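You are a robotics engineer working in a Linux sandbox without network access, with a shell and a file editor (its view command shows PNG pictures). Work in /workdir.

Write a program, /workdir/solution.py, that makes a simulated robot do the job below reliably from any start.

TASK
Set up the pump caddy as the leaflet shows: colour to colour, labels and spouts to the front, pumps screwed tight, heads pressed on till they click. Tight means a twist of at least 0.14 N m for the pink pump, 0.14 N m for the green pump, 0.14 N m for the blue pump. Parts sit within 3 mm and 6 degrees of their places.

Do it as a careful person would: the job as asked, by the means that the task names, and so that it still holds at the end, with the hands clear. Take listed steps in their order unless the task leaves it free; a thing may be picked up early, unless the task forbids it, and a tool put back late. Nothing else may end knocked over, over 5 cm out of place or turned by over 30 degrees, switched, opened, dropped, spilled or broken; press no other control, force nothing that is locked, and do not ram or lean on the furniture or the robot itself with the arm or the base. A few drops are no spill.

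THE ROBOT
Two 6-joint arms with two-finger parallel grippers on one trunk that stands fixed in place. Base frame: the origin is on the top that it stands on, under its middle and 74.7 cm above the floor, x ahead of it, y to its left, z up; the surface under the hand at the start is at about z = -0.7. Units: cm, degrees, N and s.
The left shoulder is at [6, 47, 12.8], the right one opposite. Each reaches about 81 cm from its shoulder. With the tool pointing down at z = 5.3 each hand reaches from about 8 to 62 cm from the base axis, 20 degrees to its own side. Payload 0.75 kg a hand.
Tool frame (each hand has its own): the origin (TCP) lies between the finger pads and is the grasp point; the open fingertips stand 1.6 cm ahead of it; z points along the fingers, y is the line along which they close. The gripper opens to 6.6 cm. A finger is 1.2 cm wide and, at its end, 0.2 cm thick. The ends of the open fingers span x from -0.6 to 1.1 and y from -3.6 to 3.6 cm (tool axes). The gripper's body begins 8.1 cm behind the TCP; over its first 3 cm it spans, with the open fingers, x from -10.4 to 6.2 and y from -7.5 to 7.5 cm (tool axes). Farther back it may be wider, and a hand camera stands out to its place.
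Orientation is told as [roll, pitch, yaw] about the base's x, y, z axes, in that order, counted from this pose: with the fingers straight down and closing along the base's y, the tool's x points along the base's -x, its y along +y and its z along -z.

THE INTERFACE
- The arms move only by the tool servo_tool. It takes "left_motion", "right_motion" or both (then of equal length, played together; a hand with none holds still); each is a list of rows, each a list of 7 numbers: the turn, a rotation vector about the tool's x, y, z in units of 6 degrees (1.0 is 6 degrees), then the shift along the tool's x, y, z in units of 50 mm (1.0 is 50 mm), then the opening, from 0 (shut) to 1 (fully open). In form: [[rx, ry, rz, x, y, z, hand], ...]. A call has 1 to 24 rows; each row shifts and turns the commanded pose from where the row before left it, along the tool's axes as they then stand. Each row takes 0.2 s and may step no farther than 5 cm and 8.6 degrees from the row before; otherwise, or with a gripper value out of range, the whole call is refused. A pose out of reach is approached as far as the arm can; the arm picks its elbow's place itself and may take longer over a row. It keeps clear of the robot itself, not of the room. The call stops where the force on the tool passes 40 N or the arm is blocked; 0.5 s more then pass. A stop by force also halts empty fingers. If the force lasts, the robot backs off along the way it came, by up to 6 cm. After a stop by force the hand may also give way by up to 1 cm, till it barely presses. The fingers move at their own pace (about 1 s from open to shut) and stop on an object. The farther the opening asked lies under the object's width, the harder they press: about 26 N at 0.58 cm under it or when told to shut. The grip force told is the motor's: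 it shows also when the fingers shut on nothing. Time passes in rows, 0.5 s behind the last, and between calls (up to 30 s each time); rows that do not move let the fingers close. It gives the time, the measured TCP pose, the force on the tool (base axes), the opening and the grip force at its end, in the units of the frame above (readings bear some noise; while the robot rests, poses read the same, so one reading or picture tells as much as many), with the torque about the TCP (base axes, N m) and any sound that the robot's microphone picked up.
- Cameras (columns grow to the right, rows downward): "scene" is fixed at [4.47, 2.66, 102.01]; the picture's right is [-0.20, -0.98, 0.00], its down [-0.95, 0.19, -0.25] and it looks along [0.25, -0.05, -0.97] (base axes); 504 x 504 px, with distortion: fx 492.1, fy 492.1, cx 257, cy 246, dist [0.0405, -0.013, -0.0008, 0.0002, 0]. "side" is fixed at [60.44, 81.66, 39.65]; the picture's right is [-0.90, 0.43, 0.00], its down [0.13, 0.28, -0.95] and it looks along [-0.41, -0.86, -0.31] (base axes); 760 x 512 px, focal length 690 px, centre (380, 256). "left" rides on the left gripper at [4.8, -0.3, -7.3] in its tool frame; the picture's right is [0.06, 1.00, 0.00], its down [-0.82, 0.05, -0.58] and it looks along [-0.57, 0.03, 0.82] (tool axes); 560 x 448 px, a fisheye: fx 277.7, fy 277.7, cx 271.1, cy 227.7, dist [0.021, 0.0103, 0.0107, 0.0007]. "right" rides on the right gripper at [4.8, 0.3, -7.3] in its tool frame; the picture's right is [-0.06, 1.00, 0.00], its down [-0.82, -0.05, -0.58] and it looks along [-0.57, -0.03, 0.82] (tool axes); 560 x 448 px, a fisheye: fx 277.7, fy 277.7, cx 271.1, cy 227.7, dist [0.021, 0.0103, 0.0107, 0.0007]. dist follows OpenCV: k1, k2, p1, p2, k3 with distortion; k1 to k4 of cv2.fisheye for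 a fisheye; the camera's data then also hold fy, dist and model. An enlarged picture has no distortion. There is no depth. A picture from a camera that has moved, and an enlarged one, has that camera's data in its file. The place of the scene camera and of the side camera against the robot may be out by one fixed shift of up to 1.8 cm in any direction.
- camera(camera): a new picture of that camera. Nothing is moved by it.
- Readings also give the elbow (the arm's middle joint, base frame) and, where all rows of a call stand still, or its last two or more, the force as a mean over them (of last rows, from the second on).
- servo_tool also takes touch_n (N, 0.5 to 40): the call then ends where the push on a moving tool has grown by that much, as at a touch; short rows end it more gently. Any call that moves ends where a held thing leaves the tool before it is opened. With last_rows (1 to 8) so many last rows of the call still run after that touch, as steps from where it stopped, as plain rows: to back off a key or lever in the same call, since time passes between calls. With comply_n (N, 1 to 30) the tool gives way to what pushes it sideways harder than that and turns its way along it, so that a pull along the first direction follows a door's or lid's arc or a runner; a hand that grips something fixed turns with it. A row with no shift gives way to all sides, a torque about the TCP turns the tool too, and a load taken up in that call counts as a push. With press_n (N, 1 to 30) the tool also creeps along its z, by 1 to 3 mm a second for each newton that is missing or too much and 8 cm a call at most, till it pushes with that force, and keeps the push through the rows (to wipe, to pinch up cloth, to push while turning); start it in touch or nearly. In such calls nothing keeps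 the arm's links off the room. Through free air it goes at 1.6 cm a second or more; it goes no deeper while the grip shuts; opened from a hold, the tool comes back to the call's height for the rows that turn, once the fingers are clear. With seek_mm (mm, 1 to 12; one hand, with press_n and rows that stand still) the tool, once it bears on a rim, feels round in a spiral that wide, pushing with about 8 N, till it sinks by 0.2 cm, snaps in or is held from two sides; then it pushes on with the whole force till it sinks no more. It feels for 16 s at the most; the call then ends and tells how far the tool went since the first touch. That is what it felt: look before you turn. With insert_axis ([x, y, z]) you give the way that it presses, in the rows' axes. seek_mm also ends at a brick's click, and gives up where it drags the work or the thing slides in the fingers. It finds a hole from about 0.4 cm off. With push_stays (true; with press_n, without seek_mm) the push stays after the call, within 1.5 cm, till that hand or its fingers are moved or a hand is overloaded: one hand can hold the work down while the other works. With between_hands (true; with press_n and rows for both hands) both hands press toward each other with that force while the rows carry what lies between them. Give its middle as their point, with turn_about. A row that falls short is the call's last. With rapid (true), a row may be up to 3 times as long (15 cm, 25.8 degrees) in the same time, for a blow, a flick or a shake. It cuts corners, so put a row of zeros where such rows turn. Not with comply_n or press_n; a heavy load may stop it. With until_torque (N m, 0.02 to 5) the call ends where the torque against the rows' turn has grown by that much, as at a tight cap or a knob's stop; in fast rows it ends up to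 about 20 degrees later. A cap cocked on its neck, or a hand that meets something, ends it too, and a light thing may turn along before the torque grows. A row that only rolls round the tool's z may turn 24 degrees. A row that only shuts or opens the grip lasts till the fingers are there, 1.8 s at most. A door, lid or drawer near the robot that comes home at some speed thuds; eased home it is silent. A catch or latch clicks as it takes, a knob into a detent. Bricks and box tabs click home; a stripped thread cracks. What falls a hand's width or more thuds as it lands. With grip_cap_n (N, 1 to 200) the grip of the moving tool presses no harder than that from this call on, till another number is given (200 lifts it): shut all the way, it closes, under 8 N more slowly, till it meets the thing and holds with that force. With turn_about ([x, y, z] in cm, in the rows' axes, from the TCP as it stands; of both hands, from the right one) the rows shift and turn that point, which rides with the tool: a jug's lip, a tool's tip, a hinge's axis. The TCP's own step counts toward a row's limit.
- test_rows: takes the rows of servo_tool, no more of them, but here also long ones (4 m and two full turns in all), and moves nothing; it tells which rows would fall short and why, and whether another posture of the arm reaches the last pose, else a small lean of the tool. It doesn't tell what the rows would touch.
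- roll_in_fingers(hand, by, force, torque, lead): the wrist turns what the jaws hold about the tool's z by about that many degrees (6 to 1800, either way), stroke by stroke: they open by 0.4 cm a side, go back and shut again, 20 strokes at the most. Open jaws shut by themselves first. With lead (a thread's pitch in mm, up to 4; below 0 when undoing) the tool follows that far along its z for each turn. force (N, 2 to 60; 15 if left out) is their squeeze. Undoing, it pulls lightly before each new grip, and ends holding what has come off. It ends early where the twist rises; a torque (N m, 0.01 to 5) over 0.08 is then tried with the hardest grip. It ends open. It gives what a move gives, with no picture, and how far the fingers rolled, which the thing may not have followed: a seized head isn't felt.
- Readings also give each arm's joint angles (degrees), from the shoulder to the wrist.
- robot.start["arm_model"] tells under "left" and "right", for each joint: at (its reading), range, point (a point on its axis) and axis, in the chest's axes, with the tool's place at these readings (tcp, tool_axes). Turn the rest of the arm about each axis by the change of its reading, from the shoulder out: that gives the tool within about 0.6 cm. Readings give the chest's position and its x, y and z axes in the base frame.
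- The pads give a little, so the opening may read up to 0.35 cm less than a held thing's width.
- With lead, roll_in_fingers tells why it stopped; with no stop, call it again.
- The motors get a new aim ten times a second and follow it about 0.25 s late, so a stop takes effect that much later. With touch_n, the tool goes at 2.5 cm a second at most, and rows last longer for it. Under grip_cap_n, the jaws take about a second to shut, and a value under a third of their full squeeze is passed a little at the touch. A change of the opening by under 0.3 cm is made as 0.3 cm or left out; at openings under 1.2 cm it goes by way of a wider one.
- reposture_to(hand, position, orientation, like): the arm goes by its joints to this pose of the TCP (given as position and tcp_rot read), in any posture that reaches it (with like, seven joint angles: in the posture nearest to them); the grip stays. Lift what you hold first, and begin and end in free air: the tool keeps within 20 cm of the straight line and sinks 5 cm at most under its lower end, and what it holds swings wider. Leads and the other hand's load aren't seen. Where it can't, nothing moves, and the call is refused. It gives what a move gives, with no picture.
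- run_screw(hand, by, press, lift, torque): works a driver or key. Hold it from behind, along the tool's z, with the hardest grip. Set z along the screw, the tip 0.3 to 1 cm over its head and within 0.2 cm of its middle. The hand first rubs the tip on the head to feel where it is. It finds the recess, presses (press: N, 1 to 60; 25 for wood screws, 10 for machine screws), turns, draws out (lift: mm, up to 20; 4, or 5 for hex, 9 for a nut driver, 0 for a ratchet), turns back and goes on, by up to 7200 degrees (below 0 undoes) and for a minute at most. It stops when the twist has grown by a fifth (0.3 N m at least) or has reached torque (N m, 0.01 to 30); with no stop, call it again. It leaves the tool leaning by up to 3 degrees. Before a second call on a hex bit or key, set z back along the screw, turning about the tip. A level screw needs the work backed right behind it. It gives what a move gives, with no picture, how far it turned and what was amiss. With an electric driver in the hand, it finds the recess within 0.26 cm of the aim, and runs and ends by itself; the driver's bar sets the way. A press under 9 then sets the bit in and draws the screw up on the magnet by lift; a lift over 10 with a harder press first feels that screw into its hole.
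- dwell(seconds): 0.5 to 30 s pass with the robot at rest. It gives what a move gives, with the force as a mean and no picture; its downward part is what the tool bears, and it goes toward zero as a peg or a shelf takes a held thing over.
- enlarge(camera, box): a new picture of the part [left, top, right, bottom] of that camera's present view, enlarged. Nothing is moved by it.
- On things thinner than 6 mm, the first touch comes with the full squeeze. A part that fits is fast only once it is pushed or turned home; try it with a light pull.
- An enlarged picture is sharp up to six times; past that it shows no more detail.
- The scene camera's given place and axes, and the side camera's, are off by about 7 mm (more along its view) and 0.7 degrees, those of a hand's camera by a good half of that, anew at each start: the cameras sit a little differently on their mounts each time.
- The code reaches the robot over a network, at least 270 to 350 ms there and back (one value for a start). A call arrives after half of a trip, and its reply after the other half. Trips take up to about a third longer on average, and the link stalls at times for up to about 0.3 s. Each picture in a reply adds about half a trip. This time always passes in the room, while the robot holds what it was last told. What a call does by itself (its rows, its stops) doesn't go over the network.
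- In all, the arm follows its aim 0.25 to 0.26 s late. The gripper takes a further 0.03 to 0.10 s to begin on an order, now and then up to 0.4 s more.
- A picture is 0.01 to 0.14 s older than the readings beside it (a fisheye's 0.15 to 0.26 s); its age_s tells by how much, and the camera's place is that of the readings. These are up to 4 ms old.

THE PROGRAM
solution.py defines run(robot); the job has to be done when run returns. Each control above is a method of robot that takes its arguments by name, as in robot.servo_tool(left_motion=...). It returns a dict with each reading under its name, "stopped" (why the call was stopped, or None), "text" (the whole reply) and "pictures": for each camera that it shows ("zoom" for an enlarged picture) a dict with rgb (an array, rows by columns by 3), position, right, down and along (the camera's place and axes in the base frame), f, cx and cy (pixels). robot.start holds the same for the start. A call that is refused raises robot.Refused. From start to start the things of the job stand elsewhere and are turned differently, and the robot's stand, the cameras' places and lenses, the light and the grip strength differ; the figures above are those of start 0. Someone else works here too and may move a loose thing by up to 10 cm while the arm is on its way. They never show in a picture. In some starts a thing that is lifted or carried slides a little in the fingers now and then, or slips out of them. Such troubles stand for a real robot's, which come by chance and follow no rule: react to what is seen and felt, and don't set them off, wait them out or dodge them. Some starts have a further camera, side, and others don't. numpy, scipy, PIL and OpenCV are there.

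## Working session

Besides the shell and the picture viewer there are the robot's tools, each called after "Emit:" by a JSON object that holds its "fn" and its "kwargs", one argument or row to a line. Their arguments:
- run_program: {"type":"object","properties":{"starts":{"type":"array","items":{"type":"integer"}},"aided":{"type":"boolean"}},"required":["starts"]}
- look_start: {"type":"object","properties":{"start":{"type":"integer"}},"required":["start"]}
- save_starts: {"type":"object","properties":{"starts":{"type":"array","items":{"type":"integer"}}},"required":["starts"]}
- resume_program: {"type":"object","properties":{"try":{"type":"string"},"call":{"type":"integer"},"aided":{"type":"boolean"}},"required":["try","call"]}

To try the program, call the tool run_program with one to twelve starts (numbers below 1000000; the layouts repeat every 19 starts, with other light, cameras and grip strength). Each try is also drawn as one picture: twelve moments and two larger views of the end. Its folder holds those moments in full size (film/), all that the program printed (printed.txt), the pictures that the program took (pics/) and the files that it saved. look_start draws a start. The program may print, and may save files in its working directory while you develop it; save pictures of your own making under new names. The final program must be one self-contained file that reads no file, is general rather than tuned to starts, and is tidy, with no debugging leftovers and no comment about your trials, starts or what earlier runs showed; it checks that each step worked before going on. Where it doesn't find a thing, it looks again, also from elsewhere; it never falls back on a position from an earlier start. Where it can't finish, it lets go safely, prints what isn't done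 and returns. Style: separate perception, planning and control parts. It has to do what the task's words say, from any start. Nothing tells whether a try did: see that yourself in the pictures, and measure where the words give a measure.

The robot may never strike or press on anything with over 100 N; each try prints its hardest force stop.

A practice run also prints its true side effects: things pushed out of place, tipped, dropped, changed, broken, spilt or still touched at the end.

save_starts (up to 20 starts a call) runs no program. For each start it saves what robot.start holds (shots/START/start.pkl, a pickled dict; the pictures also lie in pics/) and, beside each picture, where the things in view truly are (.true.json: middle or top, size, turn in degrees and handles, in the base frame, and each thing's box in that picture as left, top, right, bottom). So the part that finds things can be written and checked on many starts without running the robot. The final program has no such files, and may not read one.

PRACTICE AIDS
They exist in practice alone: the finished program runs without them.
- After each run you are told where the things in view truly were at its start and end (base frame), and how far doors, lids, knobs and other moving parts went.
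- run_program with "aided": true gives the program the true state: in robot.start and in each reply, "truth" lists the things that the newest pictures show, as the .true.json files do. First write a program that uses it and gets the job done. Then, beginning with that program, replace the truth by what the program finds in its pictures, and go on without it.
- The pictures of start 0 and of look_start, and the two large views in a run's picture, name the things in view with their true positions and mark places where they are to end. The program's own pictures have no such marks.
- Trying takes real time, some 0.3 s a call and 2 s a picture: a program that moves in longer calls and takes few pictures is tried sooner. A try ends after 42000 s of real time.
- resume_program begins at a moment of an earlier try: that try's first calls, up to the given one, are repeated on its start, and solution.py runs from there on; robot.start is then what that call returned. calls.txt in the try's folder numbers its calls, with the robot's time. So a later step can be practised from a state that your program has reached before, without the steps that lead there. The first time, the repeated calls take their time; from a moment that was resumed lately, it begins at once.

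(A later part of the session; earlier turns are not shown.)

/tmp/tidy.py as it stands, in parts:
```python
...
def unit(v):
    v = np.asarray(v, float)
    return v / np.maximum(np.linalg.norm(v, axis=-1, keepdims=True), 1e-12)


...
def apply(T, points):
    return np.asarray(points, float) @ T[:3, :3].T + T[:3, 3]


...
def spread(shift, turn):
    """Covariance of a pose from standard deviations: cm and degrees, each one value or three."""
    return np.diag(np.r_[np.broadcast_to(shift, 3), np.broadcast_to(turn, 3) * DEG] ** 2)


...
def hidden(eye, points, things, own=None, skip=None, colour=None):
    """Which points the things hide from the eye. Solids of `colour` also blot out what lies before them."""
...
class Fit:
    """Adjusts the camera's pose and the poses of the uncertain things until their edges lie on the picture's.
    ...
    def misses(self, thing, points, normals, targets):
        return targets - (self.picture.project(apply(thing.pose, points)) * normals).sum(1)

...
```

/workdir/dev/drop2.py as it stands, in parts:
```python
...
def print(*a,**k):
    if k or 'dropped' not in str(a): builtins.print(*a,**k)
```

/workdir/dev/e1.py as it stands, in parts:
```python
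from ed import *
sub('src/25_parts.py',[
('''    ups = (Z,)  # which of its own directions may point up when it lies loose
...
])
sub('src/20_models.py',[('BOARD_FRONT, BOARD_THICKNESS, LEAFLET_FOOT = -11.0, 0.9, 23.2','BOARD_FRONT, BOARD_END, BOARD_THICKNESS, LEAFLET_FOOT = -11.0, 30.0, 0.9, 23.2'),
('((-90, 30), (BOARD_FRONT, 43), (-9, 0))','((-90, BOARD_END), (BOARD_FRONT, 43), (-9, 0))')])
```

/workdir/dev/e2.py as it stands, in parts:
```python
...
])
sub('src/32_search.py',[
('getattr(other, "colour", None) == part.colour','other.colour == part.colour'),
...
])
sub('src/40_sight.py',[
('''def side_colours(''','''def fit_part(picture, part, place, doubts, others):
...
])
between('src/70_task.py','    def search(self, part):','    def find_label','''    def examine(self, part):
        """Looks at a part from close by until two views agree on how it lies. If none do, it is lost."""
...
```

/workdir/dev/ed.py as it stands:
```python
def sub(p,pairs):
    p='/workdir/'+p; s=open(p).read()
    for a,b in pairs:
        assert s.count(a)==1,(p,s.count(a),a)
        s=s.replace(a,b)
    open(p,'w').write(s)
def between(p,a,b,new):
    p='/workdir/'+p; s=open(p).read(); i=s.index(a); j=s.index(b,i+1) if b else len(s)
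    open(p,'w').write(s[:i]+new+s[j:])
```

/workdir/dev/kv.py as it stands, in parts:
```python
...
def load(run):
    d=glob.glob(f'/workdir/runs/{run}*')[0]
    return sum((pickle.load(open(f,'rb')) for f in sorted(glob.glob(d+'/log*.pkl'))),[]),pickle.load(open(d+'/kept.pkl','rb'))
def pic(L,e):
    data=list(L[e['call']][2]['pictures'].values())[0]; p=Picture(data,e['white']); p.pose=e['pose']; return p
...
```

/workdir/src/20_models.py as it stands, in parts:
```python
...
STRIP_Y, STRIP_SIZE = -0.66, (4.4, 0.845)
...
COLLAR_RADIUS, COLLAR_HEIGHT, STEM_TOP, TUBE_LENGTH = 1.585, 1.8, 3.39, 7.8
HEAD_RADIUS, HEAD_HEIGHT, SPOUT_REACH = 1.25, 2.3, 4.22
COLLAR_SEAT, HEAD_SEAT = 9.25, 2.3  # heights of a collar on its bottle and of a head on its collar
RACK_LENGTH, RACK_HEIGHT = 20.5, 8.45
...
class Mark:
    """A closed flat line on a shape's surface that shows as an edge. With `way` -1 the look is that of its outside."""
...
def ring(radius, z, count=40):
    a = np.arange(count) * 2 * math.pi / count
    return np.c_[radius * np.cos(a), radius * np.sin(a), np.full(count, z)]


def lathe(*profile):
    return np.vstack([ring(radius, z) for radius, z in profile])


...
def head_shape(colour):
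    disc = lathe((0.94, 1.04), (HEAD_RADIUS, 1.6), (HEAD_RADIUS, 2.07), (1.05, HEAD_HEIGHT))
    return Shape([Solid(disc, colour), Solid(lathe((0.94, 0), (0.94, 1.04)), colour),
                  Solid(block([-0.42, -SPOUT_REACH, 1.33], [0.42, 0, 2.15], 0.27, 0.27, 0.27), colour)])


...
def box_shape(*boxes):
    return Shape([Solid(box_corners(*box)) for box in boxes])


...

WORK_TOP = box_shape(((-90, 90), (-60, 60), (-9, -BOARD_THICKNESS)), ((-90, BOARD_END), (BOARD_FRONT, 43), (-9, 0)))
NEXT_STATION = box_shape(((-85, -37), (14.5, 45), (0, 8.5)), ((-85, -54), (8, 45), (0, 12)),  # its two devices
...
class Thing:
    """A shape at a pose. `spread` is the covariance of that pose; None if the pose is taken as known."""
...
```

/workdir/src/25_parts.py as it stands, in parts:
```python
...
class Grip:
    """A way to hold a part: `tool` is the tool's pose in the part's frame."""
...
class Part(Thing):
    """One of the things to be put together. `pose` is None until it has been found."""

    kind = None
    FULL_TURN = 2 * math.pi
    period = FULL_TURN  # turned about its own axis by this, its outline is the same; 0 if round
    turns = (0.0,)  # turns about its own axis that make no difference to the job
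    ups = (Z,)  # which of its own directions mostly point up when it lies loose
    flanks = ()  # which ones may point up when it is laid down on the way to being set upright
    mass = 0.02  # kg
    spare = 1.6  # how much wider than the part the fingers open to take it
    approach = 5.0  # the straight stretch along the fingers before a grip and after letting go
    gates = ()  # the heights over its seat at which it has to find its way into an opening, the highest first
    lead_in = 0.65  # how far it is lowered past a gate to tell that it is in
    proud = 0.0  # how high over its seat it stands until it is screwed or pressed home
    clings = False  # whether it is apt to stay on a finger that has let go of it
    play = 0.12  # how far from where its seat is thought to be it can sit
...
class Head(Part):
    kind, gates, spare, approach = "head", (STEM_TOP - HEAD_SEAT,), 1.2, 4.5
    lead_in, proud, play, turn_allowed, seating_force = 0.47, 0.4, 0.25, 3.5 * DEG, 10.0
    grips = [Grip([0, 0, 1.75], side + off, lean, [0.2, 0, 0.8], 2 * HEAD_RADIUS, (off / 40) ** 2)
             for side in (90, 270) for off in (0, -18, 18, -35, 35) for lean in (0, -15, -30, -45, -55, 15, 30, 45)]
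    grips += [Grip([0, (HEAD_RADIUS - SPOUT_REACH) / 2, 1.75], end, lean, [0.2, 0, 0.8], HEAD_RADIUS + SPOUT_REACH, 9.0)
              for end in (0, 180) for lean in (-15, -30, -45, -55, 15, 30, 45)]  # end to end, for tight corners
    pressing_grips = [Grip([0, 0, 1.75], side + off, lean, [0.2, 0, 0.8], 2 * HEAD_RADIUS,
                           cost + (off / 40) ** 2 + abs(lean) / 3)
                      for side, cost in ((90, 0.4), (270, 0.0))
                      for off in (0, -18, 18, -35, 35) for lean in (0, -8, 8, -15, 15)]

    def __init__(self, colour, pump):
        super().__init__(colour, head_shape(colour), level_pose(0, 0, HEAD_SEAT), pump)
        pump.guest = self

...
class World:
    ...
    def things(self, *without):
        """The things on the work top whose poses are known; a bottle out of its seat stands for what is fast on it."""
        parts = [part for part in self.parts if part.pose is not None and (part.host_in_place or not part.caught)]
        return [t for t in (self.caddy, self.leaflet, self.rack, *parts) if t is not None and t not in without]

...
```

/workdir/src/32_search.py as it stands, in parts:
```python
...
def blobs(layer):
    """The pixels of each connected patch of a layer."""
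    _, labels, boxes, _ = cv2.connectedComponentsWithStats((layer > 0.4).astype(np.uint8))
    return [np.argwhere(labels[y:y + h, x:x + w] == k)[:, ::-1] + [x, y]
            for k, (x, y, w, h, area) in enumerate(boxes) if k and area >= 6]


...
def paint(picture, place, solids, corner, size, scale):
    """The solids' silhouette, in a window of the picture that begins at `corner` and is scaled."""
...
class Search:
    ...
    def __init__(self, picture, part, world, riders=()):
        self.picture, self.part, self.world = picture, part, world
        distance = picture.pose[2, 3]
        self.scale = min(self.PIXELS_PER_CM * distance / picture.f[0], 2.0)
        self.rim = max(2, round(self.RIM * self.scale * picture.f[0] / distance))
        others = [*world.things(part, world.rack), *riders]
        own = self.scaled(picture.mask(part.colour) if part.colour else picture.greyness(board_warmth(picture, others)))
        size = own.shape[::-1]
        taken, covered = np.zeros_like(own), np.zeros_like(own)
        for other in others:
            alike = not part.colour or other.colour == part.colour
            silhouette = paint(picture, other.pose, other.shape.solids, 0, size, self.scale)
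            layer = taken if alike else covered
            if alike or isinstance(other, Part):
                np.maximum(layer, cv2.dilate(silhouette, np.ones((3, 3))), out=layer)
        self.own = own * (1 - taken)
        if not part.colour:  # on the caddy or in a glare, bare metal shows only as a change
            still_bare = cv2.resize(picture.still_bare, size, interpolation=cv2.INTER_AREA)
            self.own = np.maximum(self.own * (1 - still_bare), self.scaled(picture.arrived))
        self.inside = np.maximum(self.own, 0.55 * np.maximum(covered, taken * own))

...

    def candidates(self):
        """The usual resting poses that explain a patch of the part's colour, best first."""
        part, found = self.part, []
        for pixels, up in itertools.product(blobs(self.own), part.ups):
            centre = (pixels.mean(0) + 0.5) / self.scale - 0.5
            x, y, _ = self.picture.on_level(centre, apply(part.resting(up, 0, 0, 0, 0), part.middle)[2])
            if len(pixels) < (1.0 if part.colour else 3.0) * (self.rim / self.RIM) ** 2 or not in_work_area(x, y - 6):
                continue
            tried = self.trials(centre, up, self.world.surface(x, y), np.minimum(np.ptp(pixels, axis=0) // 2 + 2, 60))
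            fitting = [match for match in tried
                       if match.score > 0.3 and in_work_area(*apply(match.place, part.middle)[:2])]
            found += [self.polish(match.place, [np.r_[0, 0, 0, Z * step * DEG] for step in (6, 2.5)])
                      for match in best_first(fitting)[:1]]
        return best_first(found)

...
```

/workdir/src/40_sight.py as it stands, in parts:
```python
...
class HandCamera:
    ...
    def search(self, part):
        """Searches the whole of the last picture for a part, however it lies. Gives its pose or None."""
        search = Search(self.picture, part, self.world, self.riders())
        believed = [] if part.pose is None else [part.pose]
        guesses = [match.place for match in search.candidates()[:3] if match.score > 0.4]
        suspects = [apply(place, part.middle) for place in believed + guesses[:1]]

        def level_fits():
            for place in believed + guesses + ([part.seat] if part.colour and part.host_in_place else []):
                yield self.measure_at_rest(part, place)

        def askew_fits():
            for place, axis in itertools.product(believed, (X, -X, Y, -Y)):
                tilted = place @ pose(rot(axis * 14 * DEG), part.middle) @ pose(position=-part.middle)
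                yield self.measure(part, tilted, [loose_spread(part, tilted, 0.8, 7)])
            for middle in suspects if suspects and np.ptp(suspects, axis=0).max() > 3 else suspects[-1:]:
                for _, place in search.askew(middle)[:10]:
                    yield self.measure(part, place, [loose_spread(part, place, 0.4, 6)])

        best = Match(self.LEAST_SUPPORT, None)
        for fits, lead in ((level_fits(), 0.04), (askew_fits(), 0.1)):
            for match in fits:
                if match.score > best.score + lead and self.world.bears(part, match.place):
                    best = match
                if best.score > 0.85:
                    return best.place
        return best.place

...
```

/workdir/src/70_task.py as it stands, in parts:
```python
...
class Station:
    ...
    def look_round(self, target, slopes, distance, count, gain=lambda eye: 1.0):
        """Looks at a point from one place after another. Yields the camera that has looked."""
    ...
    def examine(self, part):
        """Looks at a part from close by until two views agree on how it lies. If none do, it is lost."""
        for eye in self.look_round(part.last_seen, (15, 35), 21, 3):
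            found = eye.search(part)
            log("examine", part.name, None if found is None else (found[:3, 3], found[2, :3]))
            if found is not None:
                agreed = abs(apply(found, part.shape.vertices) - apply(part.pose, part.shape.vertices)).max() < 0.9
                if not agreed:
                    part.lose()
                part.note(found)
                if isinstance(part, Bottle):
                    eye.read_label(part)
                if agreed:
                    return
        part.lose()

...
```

```bash
cd /workdir/dev && python3 - <<'EOF'
from ed import *
between('src/25_parts.py','''    grips = [Grip([0, 0, 1.75], side + off''','''    pressing_grips''','''    flanks = (unit([0.96, 0.21, 0.19]), unit([-0.96, 0.21, 0.19]))
    rare_ups = (-Z, *flanks)
    grips = [Grip([0, 0, 1.75], side + off, lean, [0.2, 0, 0.8], 2 * HEAD_RADIUS, (off / 40) ** 2)
             for side in (90, 270) for off in (0, -18, 18, -35, 35) for lean in (0, -15, -30, -45, -55, 15, 30, 45)]
    # From end to end: out of a tight corner, or up from its side.
    grips += [Grip([0, HEAD_RADIUS - HEAD_LENGTH / 2, 1.75], end, lean, [0.2, 0, 0.8], HEAD_LENGTH, 9.0)
              for end in (0, 180) for lean in (-15, -30, -45, -55, 15, 30, 45)]
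    grips += [Grip([0, HEAD_RADIUS - HEAD_LENGTH / 2, 1.75], closing, lean, [0.3, 0, 1.07], HEAD_LENGTH, 12.0)
              for closing, lean in ((11, 36), (169, 36), (191, -44), (349, -44))]
    # By the hub: from its top over to its side.
    grips += [Grip([0, 0, 0.45], closing, lean, [0.3, 0, 1.15], 2 * HUB_RADIUS)
              for closing, lean in ((12, 121), (168, 121), (192, -134), (348, -134))]
''')
sub('src/25_parts.py',[('''    flanks = ()  #''','''    rare_ups = ()  # which other ones may do so after a tumble
    flanks = ()  #''')])
sub('src/20_models.py',[('HEAD_RADIUS, HEAD_HEIGHT, SPOUT_REACH = 1.25, 2.3, 4.22\n','HEAD_RADIUS, HUB_RADIUS, HEAD_HEIGHT, SPOUT_REACH = 1.25, 0.94, 2.3, 4.22\nHEAD_LENGTH = HEAD_RADIUS + SPOUT_REACH\n'),
('lathe((0.94, 1.04), (HEAD','lathe((HUB_RADIUS, 1.04), (HEAD'),('lathe((0.94, 0), (0.94, 1.04))','lathe((HUB_RADIUS, 0), (HUB_RADIUS, 1.04))'),
('''0.27, 0.27, 0.27), colour)])''','''0.27, 0.27, 0.27), colour)],
                 [Mark(ring(0.52, 0), -Z, "dark")])'''),
('''WORK_TOP =''','''COLOUR_STRIPS = box_shape(((-9.6, 9.6), (STRIP_Y - 0.5, STRIP_Y + 0.5), (3.5, 3.7)),  # on the caddy's top and front
                          ((-9.6, 9.6), (-6.3, -6.1), (1.0, 3.2)))
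WORK_TOP =''')])
sub('src/32_search.py',[('''        taken, covered = np.zeros_like(own), np.zeros_like(own)
''','''        taken = paint(picture, world.caddy.pose, COLOUR_STRIPS.solids, 0, size, self.scale)
        covered = np.zeros_like(own)
'''),('''    def candidates(self):
        """The usual resting poses that explain a patch of the part's colour, best first."""''','''    def candidates(self, further_ups=()):
        """The resting poses that explain a patch of the part's colour, best first."""'''),
('itertools.product(blobs(self.own), part.ups)','itertools.product(blobs(self.own), part.ups + further_ups)')])
sub('src/40_sight.py',[('search.candidates()[:3] if','search.candidates(part.rare_ups)[:4] if')])
sub('src/70_task.py',[('''        for eye in self.look_round(part.last_seen, (15, 35), 21, 3):
''','''        def in_sight(point):
            return 1.6 - hidden(point, apply(part.pose, part.shape.skin), self.world.things(part)).mean()

        for eye in self.look_round(part.last_seen, (25, 40), 21, 3, in_sight):
''')])
EOF
cat > t81.py <<'EOF'
from kv import *
L,K=load('041_start1051')
# bore radius
for c in (530,538,545,547,549):
    e=[e for e in K if e['call']==c][-1]; p=pic(L,e); T=[x for x in K if x['call']==576][-1]['things'][0][1]; out=[]
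    for r in (.42,.47,.52,.57):
        s=head_shape('pink'); s.marks=[Mark(ring(r,0),-Z,'dark')]
        f=Fit(p,[Thing('h',s,T,spread([.3,.3,.15],[1,1,4]))],spacing=4.); m=f.matches[-1]
        out.append('%.2f(%.1f)'%(f.support['h'],np.median(f.misses(*m[:4]))))
    print(c,*out,f.poses['h'][:3,3])
EOF
python3 t81.py; (timeout 560 python3 t27.py u 1 3 v > /tmp/a.txt & timeout 560 python3 t27.py h 1 6 v > /tmp/b.txt; wait); cat /tmp/a.txt /tmp/b.txt
```

```text
530 0.85(2.3) 0.91(1.3) 0.98(0.2) 0.95(-1.0) [  0.53  19.50   2.29]
538 0.91(0.4) 0.90(0.9) 0.97(0.1) 0.99(-0.6) [  0.51  19.45   2.24]
545 0.90(0.9) 0.93(0.3) 0.93(-0.2) 0.90(-0.9) [  0.50  19.49   2.23]
547 0.85(1.0) 0.89(0.3) 0.89(-0.2) 0.87(-0.9) [  0.51  19.48   2.26]
549 0.88(0.8) 0.86(0.2) 0.88(-0.4) 0.88(-1.0) [  0.51  19.55   2.20]
L8 green head (17,4) yaw -151: FAIL 34s
L8 blue head (17,-3) yaw -95: FAIL 35s
L2 blue head (26,9) yaw -75: R121@0.5/19.6>(9,17)R-44@1.8/8.6>(9,17)R0@1.8/0.0 54s
fails 2 of 3
L8 green head (3,12) yaw -132: FAIL 34s
L12 green head (-14,10) yaw -161: FAIL 31s
L10 green head (26,9) yaw -160: FAIL 38s
L10 blue head (27,3) yaw 142: FAIL 34s
L8 green head (18,6) yaw 94: FAIL 34s
L17 blue head (5,-8) yaw -48: FAIL 39s
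fails 6 of 6
```

```bash
cd /workdir && wc -l src/*.py && diff -r bak/src_041 src; cat dev/t27.py
```

```text
    34 src/00_head.py
   173 src/10_geometry.py
   229 src/20_models.py
   369 src/25_parts.py
   296 src/30_vision.py
   168 src/32_search.py
    84 src/35_calib.py
   333 src/40_sight.py
   303 src/50_planning.py
   251 src/60_control.py
   545 src/70_task.py
  2785 total
diff -r bak/src_041/20_models.py src/20_models.py
18c18,19
< HEAD_RADIUS, HEAD_HEIGHT, SPOUT_REACH = 1.25, 2.3, 4.22
---
> HEAD_RADIUS, HUB_RADIUS, HEAD_HEIGHT, SPOUT_REACH = 1.25, 0.94, 2.3, 4.22
> HEAD_LENGTH = HEAD_RADIUS + SPOUT_REACH
156,158c157,160
<     disc = lathe((0.94, 1.04), (HEAD_RADIUS, 1.6), (HEAD_RADIUS, 2.07), (1.05, HEAD_HEIGHT))
<     return Shape([Solid(disc, colour), Solid(lathe((0.94, 0), (0.94, 1.04)), colour),
<                   Solid(block([-0.42, -SPOUT_REACH, 1.33], [0.42, 0, 2.15], 0.27, 0.27, 0.27), colour)])
---
>     disc = lathe((HUB_RADIUS, 1.04), (HEAD_RADIUS, 1.6), (HEAD_RADIUS, 2.07), (1.05, HEAD_HEIGHT))
>     return Shape([Solid(disc, colour), Solid(lathe((HUB_RADIUS, 0), (HUB_RADIUS, 1.04)), colour),
>                   Solid(block([-0.42, -SPOUT_REACH, 1.33], [0.42, 0, 2.15], 0.27, 0.27, 0.27), colour)],
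>                  [Mark(ring(0.52, 0), -Z, "dark")])
185a188,189
> COLOUR_STRIPS = box_shape(((-9.6, 9.6), (STRIP_Y - 0.5, STRIP_Y + 0.5), (3.5, 3.7)),  # on the caddy's top and front
>                           ((-9.6, 9.6), (-6.3, -6.1), (1.0, 3.2)))
diff -r bak/src_041/25_parts.py src/25_parts.py
43a44
>     rare_ups = ()  # which other ones may do so after a tumble
256a258,259
>     flanks = (unit([0.96, 0.21, 0.19]), unit([-0.96, 0.21, 0.19]))
>     rare_ups = (-Z, *flanks)
259,260c262,269
<     grips += [Grip([0, (HEAD_RADIUS - SPOUT_REACH) / 2, 1.75], end, lean, [0.2, 0, 0.8], HEAD_RADIUS + SPOUT_REACH, 9.0)
<               for end in (0, 180) for lean in (-15, -30, -45, -55, 15, 30, 45)]  # end to end, for tight corners
---
>     # From end to end: out of a tight corner, or up from its side.
>     grips += [Grip([0, HEAD_RADIUS - HEAD_LENGTH / 2, 1.75], end, lean, [0.2, 0, 0.8], HEAD_LENGTH, 9.0)
>               for end in (0, 180) for lean in (-15, -30, -45, -55, 15, 30, 45)]
>     grips += [Grip([0, HEAD_RADIUS - HEAD_LENGTH / 2, 1.75], closing, lean, [0.3, 0, 1.07], HEAD_LENGTH, 12.0)
>               for closing, lean in ((11, 36), (169, 36), (191, -44), (349, -44))]
>     # By the hub: from its top over to its side.
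>     grips += [Grip([0, 0, 0.45], closing, lean, [0.3, 0, 1.15], 2 * HUB_RADIUS)
>               for closing, lean in ((12, 121), (168, 121), (192, -134), (348, -134))]
diff -r bak/src_041/32_search.py src/32_search.py
83c83,84
<         taken, covered = np.zeros_like(own), np.zeros_like(own)
---
>         taken = paint(picture, world.caddy.pose, COLOUR_STRIPS.solids, 0, size, self.scale)
>         covered = np.zeros_like(own)
144,145c145,146
<     def candidates(self):
<         """The usual resting poses that explain a patch of the part's colour, best first."""
---
>     def candidates(self, further_ups=()):
>         """The resting poses that explain a patch of the part's colour, best first."""
147c148
<         for pixels, up in itertools.product(blobs(self.own), part.ups):
---
>         for pixels, up in itertools.product(blobs(self.own), part.ups + further_ups):
diff -r bak/src_041/40_sight.py src/40_sight.py
292c292
<         guesses = [match.place for match in search.candidates()[:3] if match.score > 0.4]
---
>         guesses = [match.place for match in search.candidates(part.rare_ups)[:4] if match.score > 0.4]
diff -r bak/src_041/70_task.py src/70_task.py
97c97,100
<         for eye in self.look_round(part.last_seen, (15, 35), 21, 3):
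---
>         def in_sight(point):
>             return 1.6 - hidden(point, apply(part.pose, part.shape.skin), self.world.things(part)).mean()
> 
>         for eye in self.look_round(part.last_seen, (25, 40), 21, 3, in_sight):
# random dropped poses: does the planner find a way?
from plan_test import *
kind,seed,N=sys.argv[1],int(sys.argv[2]),int(sys.argv[3]); rng=np.random.default_rng(seed); fails=0
for n in range(N):
    s=rng.integers(19); W,arms=setup(s)
    step={'t':0,'b':1,'e':1,'p':2,'h':3,'u':3}[kind]
    for q in sum(W.steps[:step],[]): q.pose=q.seat; q.seated=True
    p=W.steps[step][rng.integers(len(W.steps[step]))]
    for q in W.steps[step]:
        if q is not p and (q.seat[0,3]>p.seat[0,3])==(step==1): q.pose=q.seat; q.seated=True
    sp=Space(W.obstacles(p))
    while 1:
        x,y=(rng.uniform(-42,18),rng.uniform(-18,22)) if step<2 else (rng.uniform(-15,28),rng.uniform(-10,16))
        up={'t':Z,'b':Y,'e':unit([1,1,0]),'p':p.ups[-1],'h':p.flanks[rng.integers(2)] if kind=='h' else 0,'u':-Z}[kind]
        p.pose=p.resting(up,rng.uniform(0,6.3),x,y,ground_level(x,y))
        if sp.clearance(apply(p.pose,p.shape.skin))>-0.05: break
    txt='L%d %s (%.0f,%.0f) yaw %.0f: '%(s,p.name,x,y,heading(p.pose[:3,2 if kind in 'bep' else 1])/DEG); t0=time.time()
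    for k in range(5):
        p.label_known=p.upright
        try: leg=GripPlanner(arms,W,p).plan({})
        except Trouble as t: txt+='FAIL'; fails+=1; break
        txt+='%s%d@%.1f/%.1f%s'%(leg.arm.side[0].upper(),leg.grip.lean,leg.grip.point[2],leg.cost,'' if leg.final else '>(%d,%d)'%tuple(leg.end[:2,3])); p.pose=leg.end
        if leg.final: break
    if 'FAIL' in txt or k>1 or len(sys.argv)>4: print(txt,'%.0fs'%(time.time()-t0),flush=True)
print('fails',fails,'of',N)
```

```bash
cd /workdir && cat src/50_planning.py
```

```text
# ======================================================================================
# Planning
# ======================================================================================

FINGER_SKIN = np.vstack([Solid(FINGER_WEDGE).skin(0.5), Solid(FINGER_KNUCKLE).skin(1.2)])
BODY_SKIN = np.vstack([solid.skin(1.8) for solid in HAND_BODY.solids])
FOREARM_RADIUS = 4.0
SAFE_LEVEL = COLLAR_SEAT + HEAD_SEAT + HEAD_HEIGHT + 2.5
PARKED = np.array([-24.0, -25.0, 105.0, 0.0, 100.0, -24.0])  # each arm beside its own shoulder, out of the view


def is_parked(arm):
    return abs(arm.q - PARKED).max() < 8


def finger_points(opening):
    one = FINGER_SKIN + [0, opening / 2, 0]
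    return np.vstack([one, one * [1, -1, 1]])


def strain(q):
    """How awkward a posture is for precise work; infinite where the arm should not go."""
    if q is None or not (abs(q[0]) < 120 and -95 < q[1] < 66 and 25 < q[2] < 165 and abs(q[3]) < 150
                         and 14 < q[4] < 123 and abs(q[5]) < 168):
        return math.inf
    return (max(0, 55 - q[2]) / 25) ** 2 + (max(0, 40 - q[4]) / 25) ** 2 + (q[3] / 110) ** 2 + 0.4 * (q[5] / 165) ** 4


def arm_clearance(arm, space, q, opening, load=None):
    """How near the hand, its load (points in the tool's frame) and the forearm come to things."""
    tool = arm.tool_at(q)
    points = [finger_points(opening), BODY_SKIN] + ([load] if load is not None else [])
    joints = apply(arm.calibration.base, arm.kinematics.chain(q)[1][[2, 4]])
    return min(space.clearance(apply(tool, np.vstack(points))),
               space.clearance(np.linspace(*joints, 9), 4.0 + FOREARM_RADIUS) - FOREARM_RADIUS)


def stride(arm, start, end):
    """About how far the hand's outer parts move between two postures."""
    poses = [arm.kinematics.forward(q) for q in np.linspace(start, end, 5)]
    twists = np.array([twist_between(a, b) for a, b in zip(poses, poses[1:])])
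    return np.linalg.norm(twists[:, :3], axis=1).sum(), np.linalg.norm(twists[:, 3:], axis=1).sum()


def raised(arm, q, level):
    """The posture with the tool no lower than the level, drawn towards the shoulder if need be."""
    tool = arm.tool_at(q)
    if tool[2, 3] > level - 0.5:
        return q
    inward = unit((arm.shoulder - tool[:3, 3]) * [1, 1, 0])
    for pull in range(0, 21, 2):
        higher = arm.solve(shifted(tool, Z * (level - tool[2, 3]) + inward * pull))
        if strain(higher) < math.inf:
            return higher
    return None


def ways_up(arm, q, level):
    """Ways from a posture up to a level: straight up, or else first a step aside."""
    yield [q, raised(arm, q, level)]
    tool = arm.tool_at(q)
    inward = unit((arm.shoulder - tool[:3, 3]) * [1, 1, 0])
    long_steps = itertools.product((7, 13), (0, 45, -45, 80, -80, 110, -110))
    for distance, turn in [*long_steps, *itertools.product((4.5,), range(0, 360, 30))]:
        aside = arm.solve(shifted(tool, rot(Z * turn * DEG) @ inward * distance))
        if strain(aside) < math.inf:
            yield [q, aside, raised(arm, aside, level)]


def ways_across(arm, start, end):
    """Ways between two postures: direct, or else in a bow away from the robot's middle."""
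    yield [start, end]
    tool, ahead = arm.tool_at((start + end) / 2), arm.calibration.base[:3, 0]
    for distance in (6, 14, 24):
        middle = arm.solve(shifted(tool, ahead * distance))
        if strain(middle) < math.inf:
            yield [start, middle, end]


def plan_route(arm, world, goal, margin=2.0):
    """Postures between which the joints can move evenly to the goal without touching anything, or None."""
    space = Space(world.obstacles(arm.held))
    load = apply(arm.hold, arm.held.shape.skin) if arm.held else None

    @functools.lru_cache(maxsize=None)
    def clearance(q):
        return arm_clearance(arm, space, np.array(q), arm.width, load)

    ends = [(arm.tool_at(q)[:3, 3], clearance(tuple(q))) for q in (arm.q, goal)]

    def free(route, margin, tight_spots):
        if any(q is None for q in route):
            return False
        for start, end in zip(route, route[1:]):
            shift, turn = stride(arm, start, end)
            for q in np.linspace(start, end, 2 + int((shift + 12 * turn) / 1.5)):
                here = arm.tool_at(q)[:3, 3]
                needed = min([margin] + [gap for point, gap in tight_spots if np.linalg.norm(here - point) < 12])
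                if clearance(tuple(q)) < needed:
                    return False
        return True

    # A load is carried low, so that it cannot fall far. Else the hand goes over the tallest part, wherever that is.
    far = np.linalg.norm((ends[0][0] - ends[1][0])[:2]) > 9
    levels = np.arange(min(point[2] for point, _ in ends), 42, 1.5 if arm.held else 3.0)
    if far and (not arm.held or any(part.pose is None for part in world.parts)):
        points = finger_points(arm.width) if load is None else load
        high = SAFE_LEVEL - min((points @ arm.tool_at(q)[2, :3]).min() for q in (arm.q, goal))
        levels = np.r_[np.arange(high, 42, 3.0), levels[levels < high][::-1]]
    for needed, slack, count in ((margin, 0.15, 1), (margin, 0.15, None), (0.55 * margin, 0.4, None)):
        tight_spots = [(point, gap - slack) for point, gap in ends]
        for level in levels:
            up, down = (next((way for way in itertools.islice(ways_up(arm, q, level), count)
                              if free(way, needed, tight_spots)), None) for q in (arm.q, goal))
            if not (up and down):
                continue
            for across in itertools.islice(ways_across(arm, up[-1], down[-1]), None if far else 1):
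                if free(across, needed, [] if far and arm.held else tight_spots):
                    route = up + across + down[::-1]
                    return [q for last, q in zip(route, route[1:]) if q is not last]
    return None


Leg = collections.namedtuple("Leg", "arm grip start end cost final")  # an arm takes a part at `start` to `end`


def opening_for(part, grip):
    return min(grip.width + part.spare, FULL_OPENING)


def backed(tool, distance):
    return tool @ pose(position=-Z * distance)


def stand_off(arm, tool, distance):
    """The tool drawn back along its fingers; near the end of the arm's reach also leant towards the shoulder."""
    axis = unit(np.cross(Z, arm.shoulder - tool[:3, 3]))
    for lean in (0, 2, 4, 6, 8):
        leant = nudged(backed(tool, distance), np.r_[0, 0, 0, axis * lean * DEG])
        q = arm.solve(leant)
        if q is not None and q[2] > 36:
            break
    return leant


class GripPlanner:
    """Chooses the arm and the grip for moving a part, by way of free spots if no one grip will do."""

    RELAY_COST, RETRY_COST, SPOTS = 2.5, 0.4, 10

    def __init__(self, arms, world, part):
        self.world, self.part = world, part
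        self.space = Space(world.obstacles(part))
        self.holds = list(itertools.product(arms, [grip for grip in part.grips if grip.pinch or self.fits(grip)]))
        self.known_costs = {}

    def fits(self, grip):
        """Whether the open hand slides over the part to this grip without meeting it."""
        own = Space([self.part.at(np.eye(4))])
        points = np.vstack([finger_points(opening_for(self.part, grip)), BODY_SKIN])
        return all(own.clearance(apply(backed(grip.tool, back), points)) > 0.2 for back in (0, 1.5, 3))

    def cost_at(self, arm, grip, place):
        """What it costs to take or leave the part at this pose; infinite if that cannot be done."""
        tool = place @ grip.tool
        if tool[2, 2] > -0.2:
            return math.inf
        key = (arm.side, *np.round(tool[:3].ravel() + 1e-6, 2))
        if key not in self.known_costs:
            self.known_costs[key] = self.tool_cost(arm, tool, opening_for(self.part, grip), self.part.lift(place))
        return self.known_costs[key]

    def tool_cost(self, arm, tool, opening, lift):
        postures = []
        for T in (tool, backed(tool, self.part.approach), shifted(tool, Z * lift)):
            postures.append(arm.solve(T))
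            if strain(postures[-1]) == math.inf or abs(postures[-1] - postures[0]).max() > 45:
                return math.inf
        tips = self.space.clearance(apply(tool, finger_points(opening)), 1.0)
        body = min(self.space.clearance(apply(tool, BODY_SKIN), 2.0),
                   arm_clearance(arm, self.space, postures[1], opening) + 0.4)
        if tips < 0.1 or body < 0.35:
            return math.inf
        return 0.5 * (strain(postures[0]) + max(map(strain, postures))) + max(0, 0.5 - tips) + max(0, 2 - body)

    def options(self, place):
        """For each hold its least cost at this pose, and how the part is thought turned for that."""
        ways = [place @ pose(rot(Z * turn)) for turn in self.part.turns]
        costs = np.array([[self.cost_at(arm, grip, way) for way in ways] for arm, grip in self.holds])
        return costs.min(1), [ways[k] for k in costs.argmin(1)]

    def spots(self, up):
        """Resting poses on the roomiest parts of the work top, each with what it costs."""
        part, space = self.part, Space(self.world.obstacles(self.part, self.world.top))
        found = []
        for x, y in itertools.product(np.arange(-26, 20, 5), (-16.0, -5.0, 1.0, 7.0, 12.0, 16.0)):
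            places = []
            for yaw in np.arange(0, part.FULL_TURN, 30 * DEG) if self.world.surface(x, y) <= 0 else ():
                place = part.resting(up, yaw, x, y, ground_level(x, y))
                points = apply(place, part.shape.skin)
                from_trunk = np.linalg.norm(points[:, :2] - self.world.base[:2, 3], axis=1).min() - 9
                room = min(space.clearance(points), from_trunk)
                if room > 2.0 and abs(points[:, 1] - BOARD_FRONT).min() > 1.0:
                    way = sum(np.linalg.norm((place - end)[:2, 3]) for end in (part.pose, part.seat))
                    places.append((0.3 * (4 - room) + 0.015 * way, place))
            if places:
                found.append(places)
        return sum(sorted(found, key=lambda places: min(cost for cost, _ in places))[:self.SPOTS], [])

    def has_route(self, leg):
        arm, part = copy.copy(leg.arm), self.part
        arm.q, goal = (arm.solve(shifted(place @ leg.grip.tool, Z * part.lift(place)))
                       for place in (leg.start, leg.end))
        arm.held, arm.hold, arm.width = part, inverse(leg.grip.tool), leg.grip.width
        return plan_route(arm, self.world, goal) is not None

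    def plan(self, tried):
        """The next leg of the part's way to its seat. A hold costs the more, the more often it has been tried."""
        part = self.part
        grip_costs = np.array([grip.cost for _, grip in self.holds])
        takes, starts = self.options(part.pose)
        takes = takes + [self.RETRY_COST * tried.get(hold, 0) for hold in self.holds]
        leaves, ends = self.options(part.seat)
        leaves = leaves + grip_costs
        goals = [(leaves if part.ready_to_seat else leaves + math.inf, ends)]
        for up in part.rests():
            if (takes + goals[0][0]).min() < takes.min() + leaves.min() + self.RELAY_COST:
                break
            known = np.min([leaves] + [costs for costs, _ in goals], axis=0)
            spots = [(extra, *self.options(place)) for extra, place in self.spots(up)]
            for _ in range(2):
                onward = [self.RELAY_COST + extra + (costs + known).min() for extra, costs, _ in spots]
                arrivals = [costs + 0.3 * grip_costs + more for (_, costs, _), more in zip(spots, onward)]
                known = np.min([known] + arrivals, axis=0)
            goals += [(costs, ways) for costs, (_, _, ways) in zip(arrivals, spots)]
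            if min((takes + costs).min() for costs, _ in goals) < 12:
                break
        legs = [Leg(*self.holds[k], starts[k], ways[k], takes[k] + costs[k], ways is ends)
                for costs, ways in goals for k in np.flatnonzero(takes + costs < math.inf)]
        blocked = collections.Counter()
        for leg in sorted(legs, key=lambda leg: leg.cost):
            trip = (leg.arm, *np.round(apply(leg.end, part.middle)[:2]))
            if blocked[trip] < 3 and self.has_route(leg):
                return leg
            blocked[trip] += 1
        raise Trouble(f"no arm can bring the {part.name} to its place")


def plan_on_seat(arms, world, part, grips, rolled=None):
    """The arm and the grip for working on a part in its seat; if `rolled` is given, with the wrist turned so far."""
    space, options = Space(world.obstacles(part, part.host)), []
    for arm, grip in itertools.product(arms, grips):
        tool = part.pose @ grip.tool
        postures = [arm.solve(tool), arm.solve(stand_off(arm, tool, part.approach))]
        cost = sum(map(strain, postures)) / 2 + grip.cost + 0.3 * is_parked(arm)
        if cost < math.inf:
            room = min(arm_clearance(arm, space, q, opening_for(part, grip)) for q in postures)
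            cost += 0 if rolled is None else abs(postures[0] @ arm.kinematics.roll - rolled) / 30
            options += [(cost + max(0, 1 - room), arm, grip)] if room > 0.1 else []
    if not options:
        raise Trouble(f"no arm gets at the {part.name} in its place")
    return min(options, key=lambda option: option[0])[1:]


def far_seats_first(parts):
    """An order in which the hand need not reach over the parts that it has already put in."""
    source = np.mean([part.last_seen for part in parts], axis=0)
    return sorted(parts, key=lambda part: -np.linalg.norm(part.seat[:3, 3] - source))


def aimed_view(arm, target, azimuth, slope, distance):
    """The tool's pose from which the hand camera looks at a point from that bearing and slope (0: from above)."""
    outward = np.array([math.cos(azimuth), math.sin(azimuth), 0])
    eye = target + distance * (outward * math.sin(slope) + Z * math.cos(slope))
    lean = slope - 25 * DEG
    along = -Z * math.cos(lean) - outward * math.sin(lean)
    closing = np.cross(outward, Z)
    R = np.c_[np.cross(closing, along), closing, along]
    return pose(R, eye - R @ arm.calibration.mount[:3, 3])


View = collections.namedtuple("View", "cost arm posture eye")


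def plan_views(arms, world, target, slopes, distance, margin=2.5):
    """The views that the hand cameras can get of a point, from these slopes in degrees."""
    space, views = Space(world.obstacles()), []
    for arm, azimuth, slope in itertools.product(arms, np.arange(0, 360, 20) * DEG, slopes):
        tool = aimed_view(arm, target, azimuth, slope * DEG, distance)
        q = arm.solve(tool)
        if strain(q) < math.inf and arm_clearance(arm, space, q, FULL_OPENING) > margin:
            views.append(View(strain(q) + 0.6 * is_parked(arm), arm, q, apply(tool, arm.calibration.mount[:3, 3])))
    return views


def best_view(views, gain, taken):
    """The view that gains most, away from those already taken; None if there is none worth taking."""
    gains = [(gain(view.eye), view)
             for view in views if all(np.linalg.norm(view.eye - other.eye) > 7 for other in taken)]
    worth = [(gained - 0.3 * view.cost, view) for gained, view in gains if gained > 0.5]
    return max(worth, key=lambda option: option[0])[1] if worth else None
```

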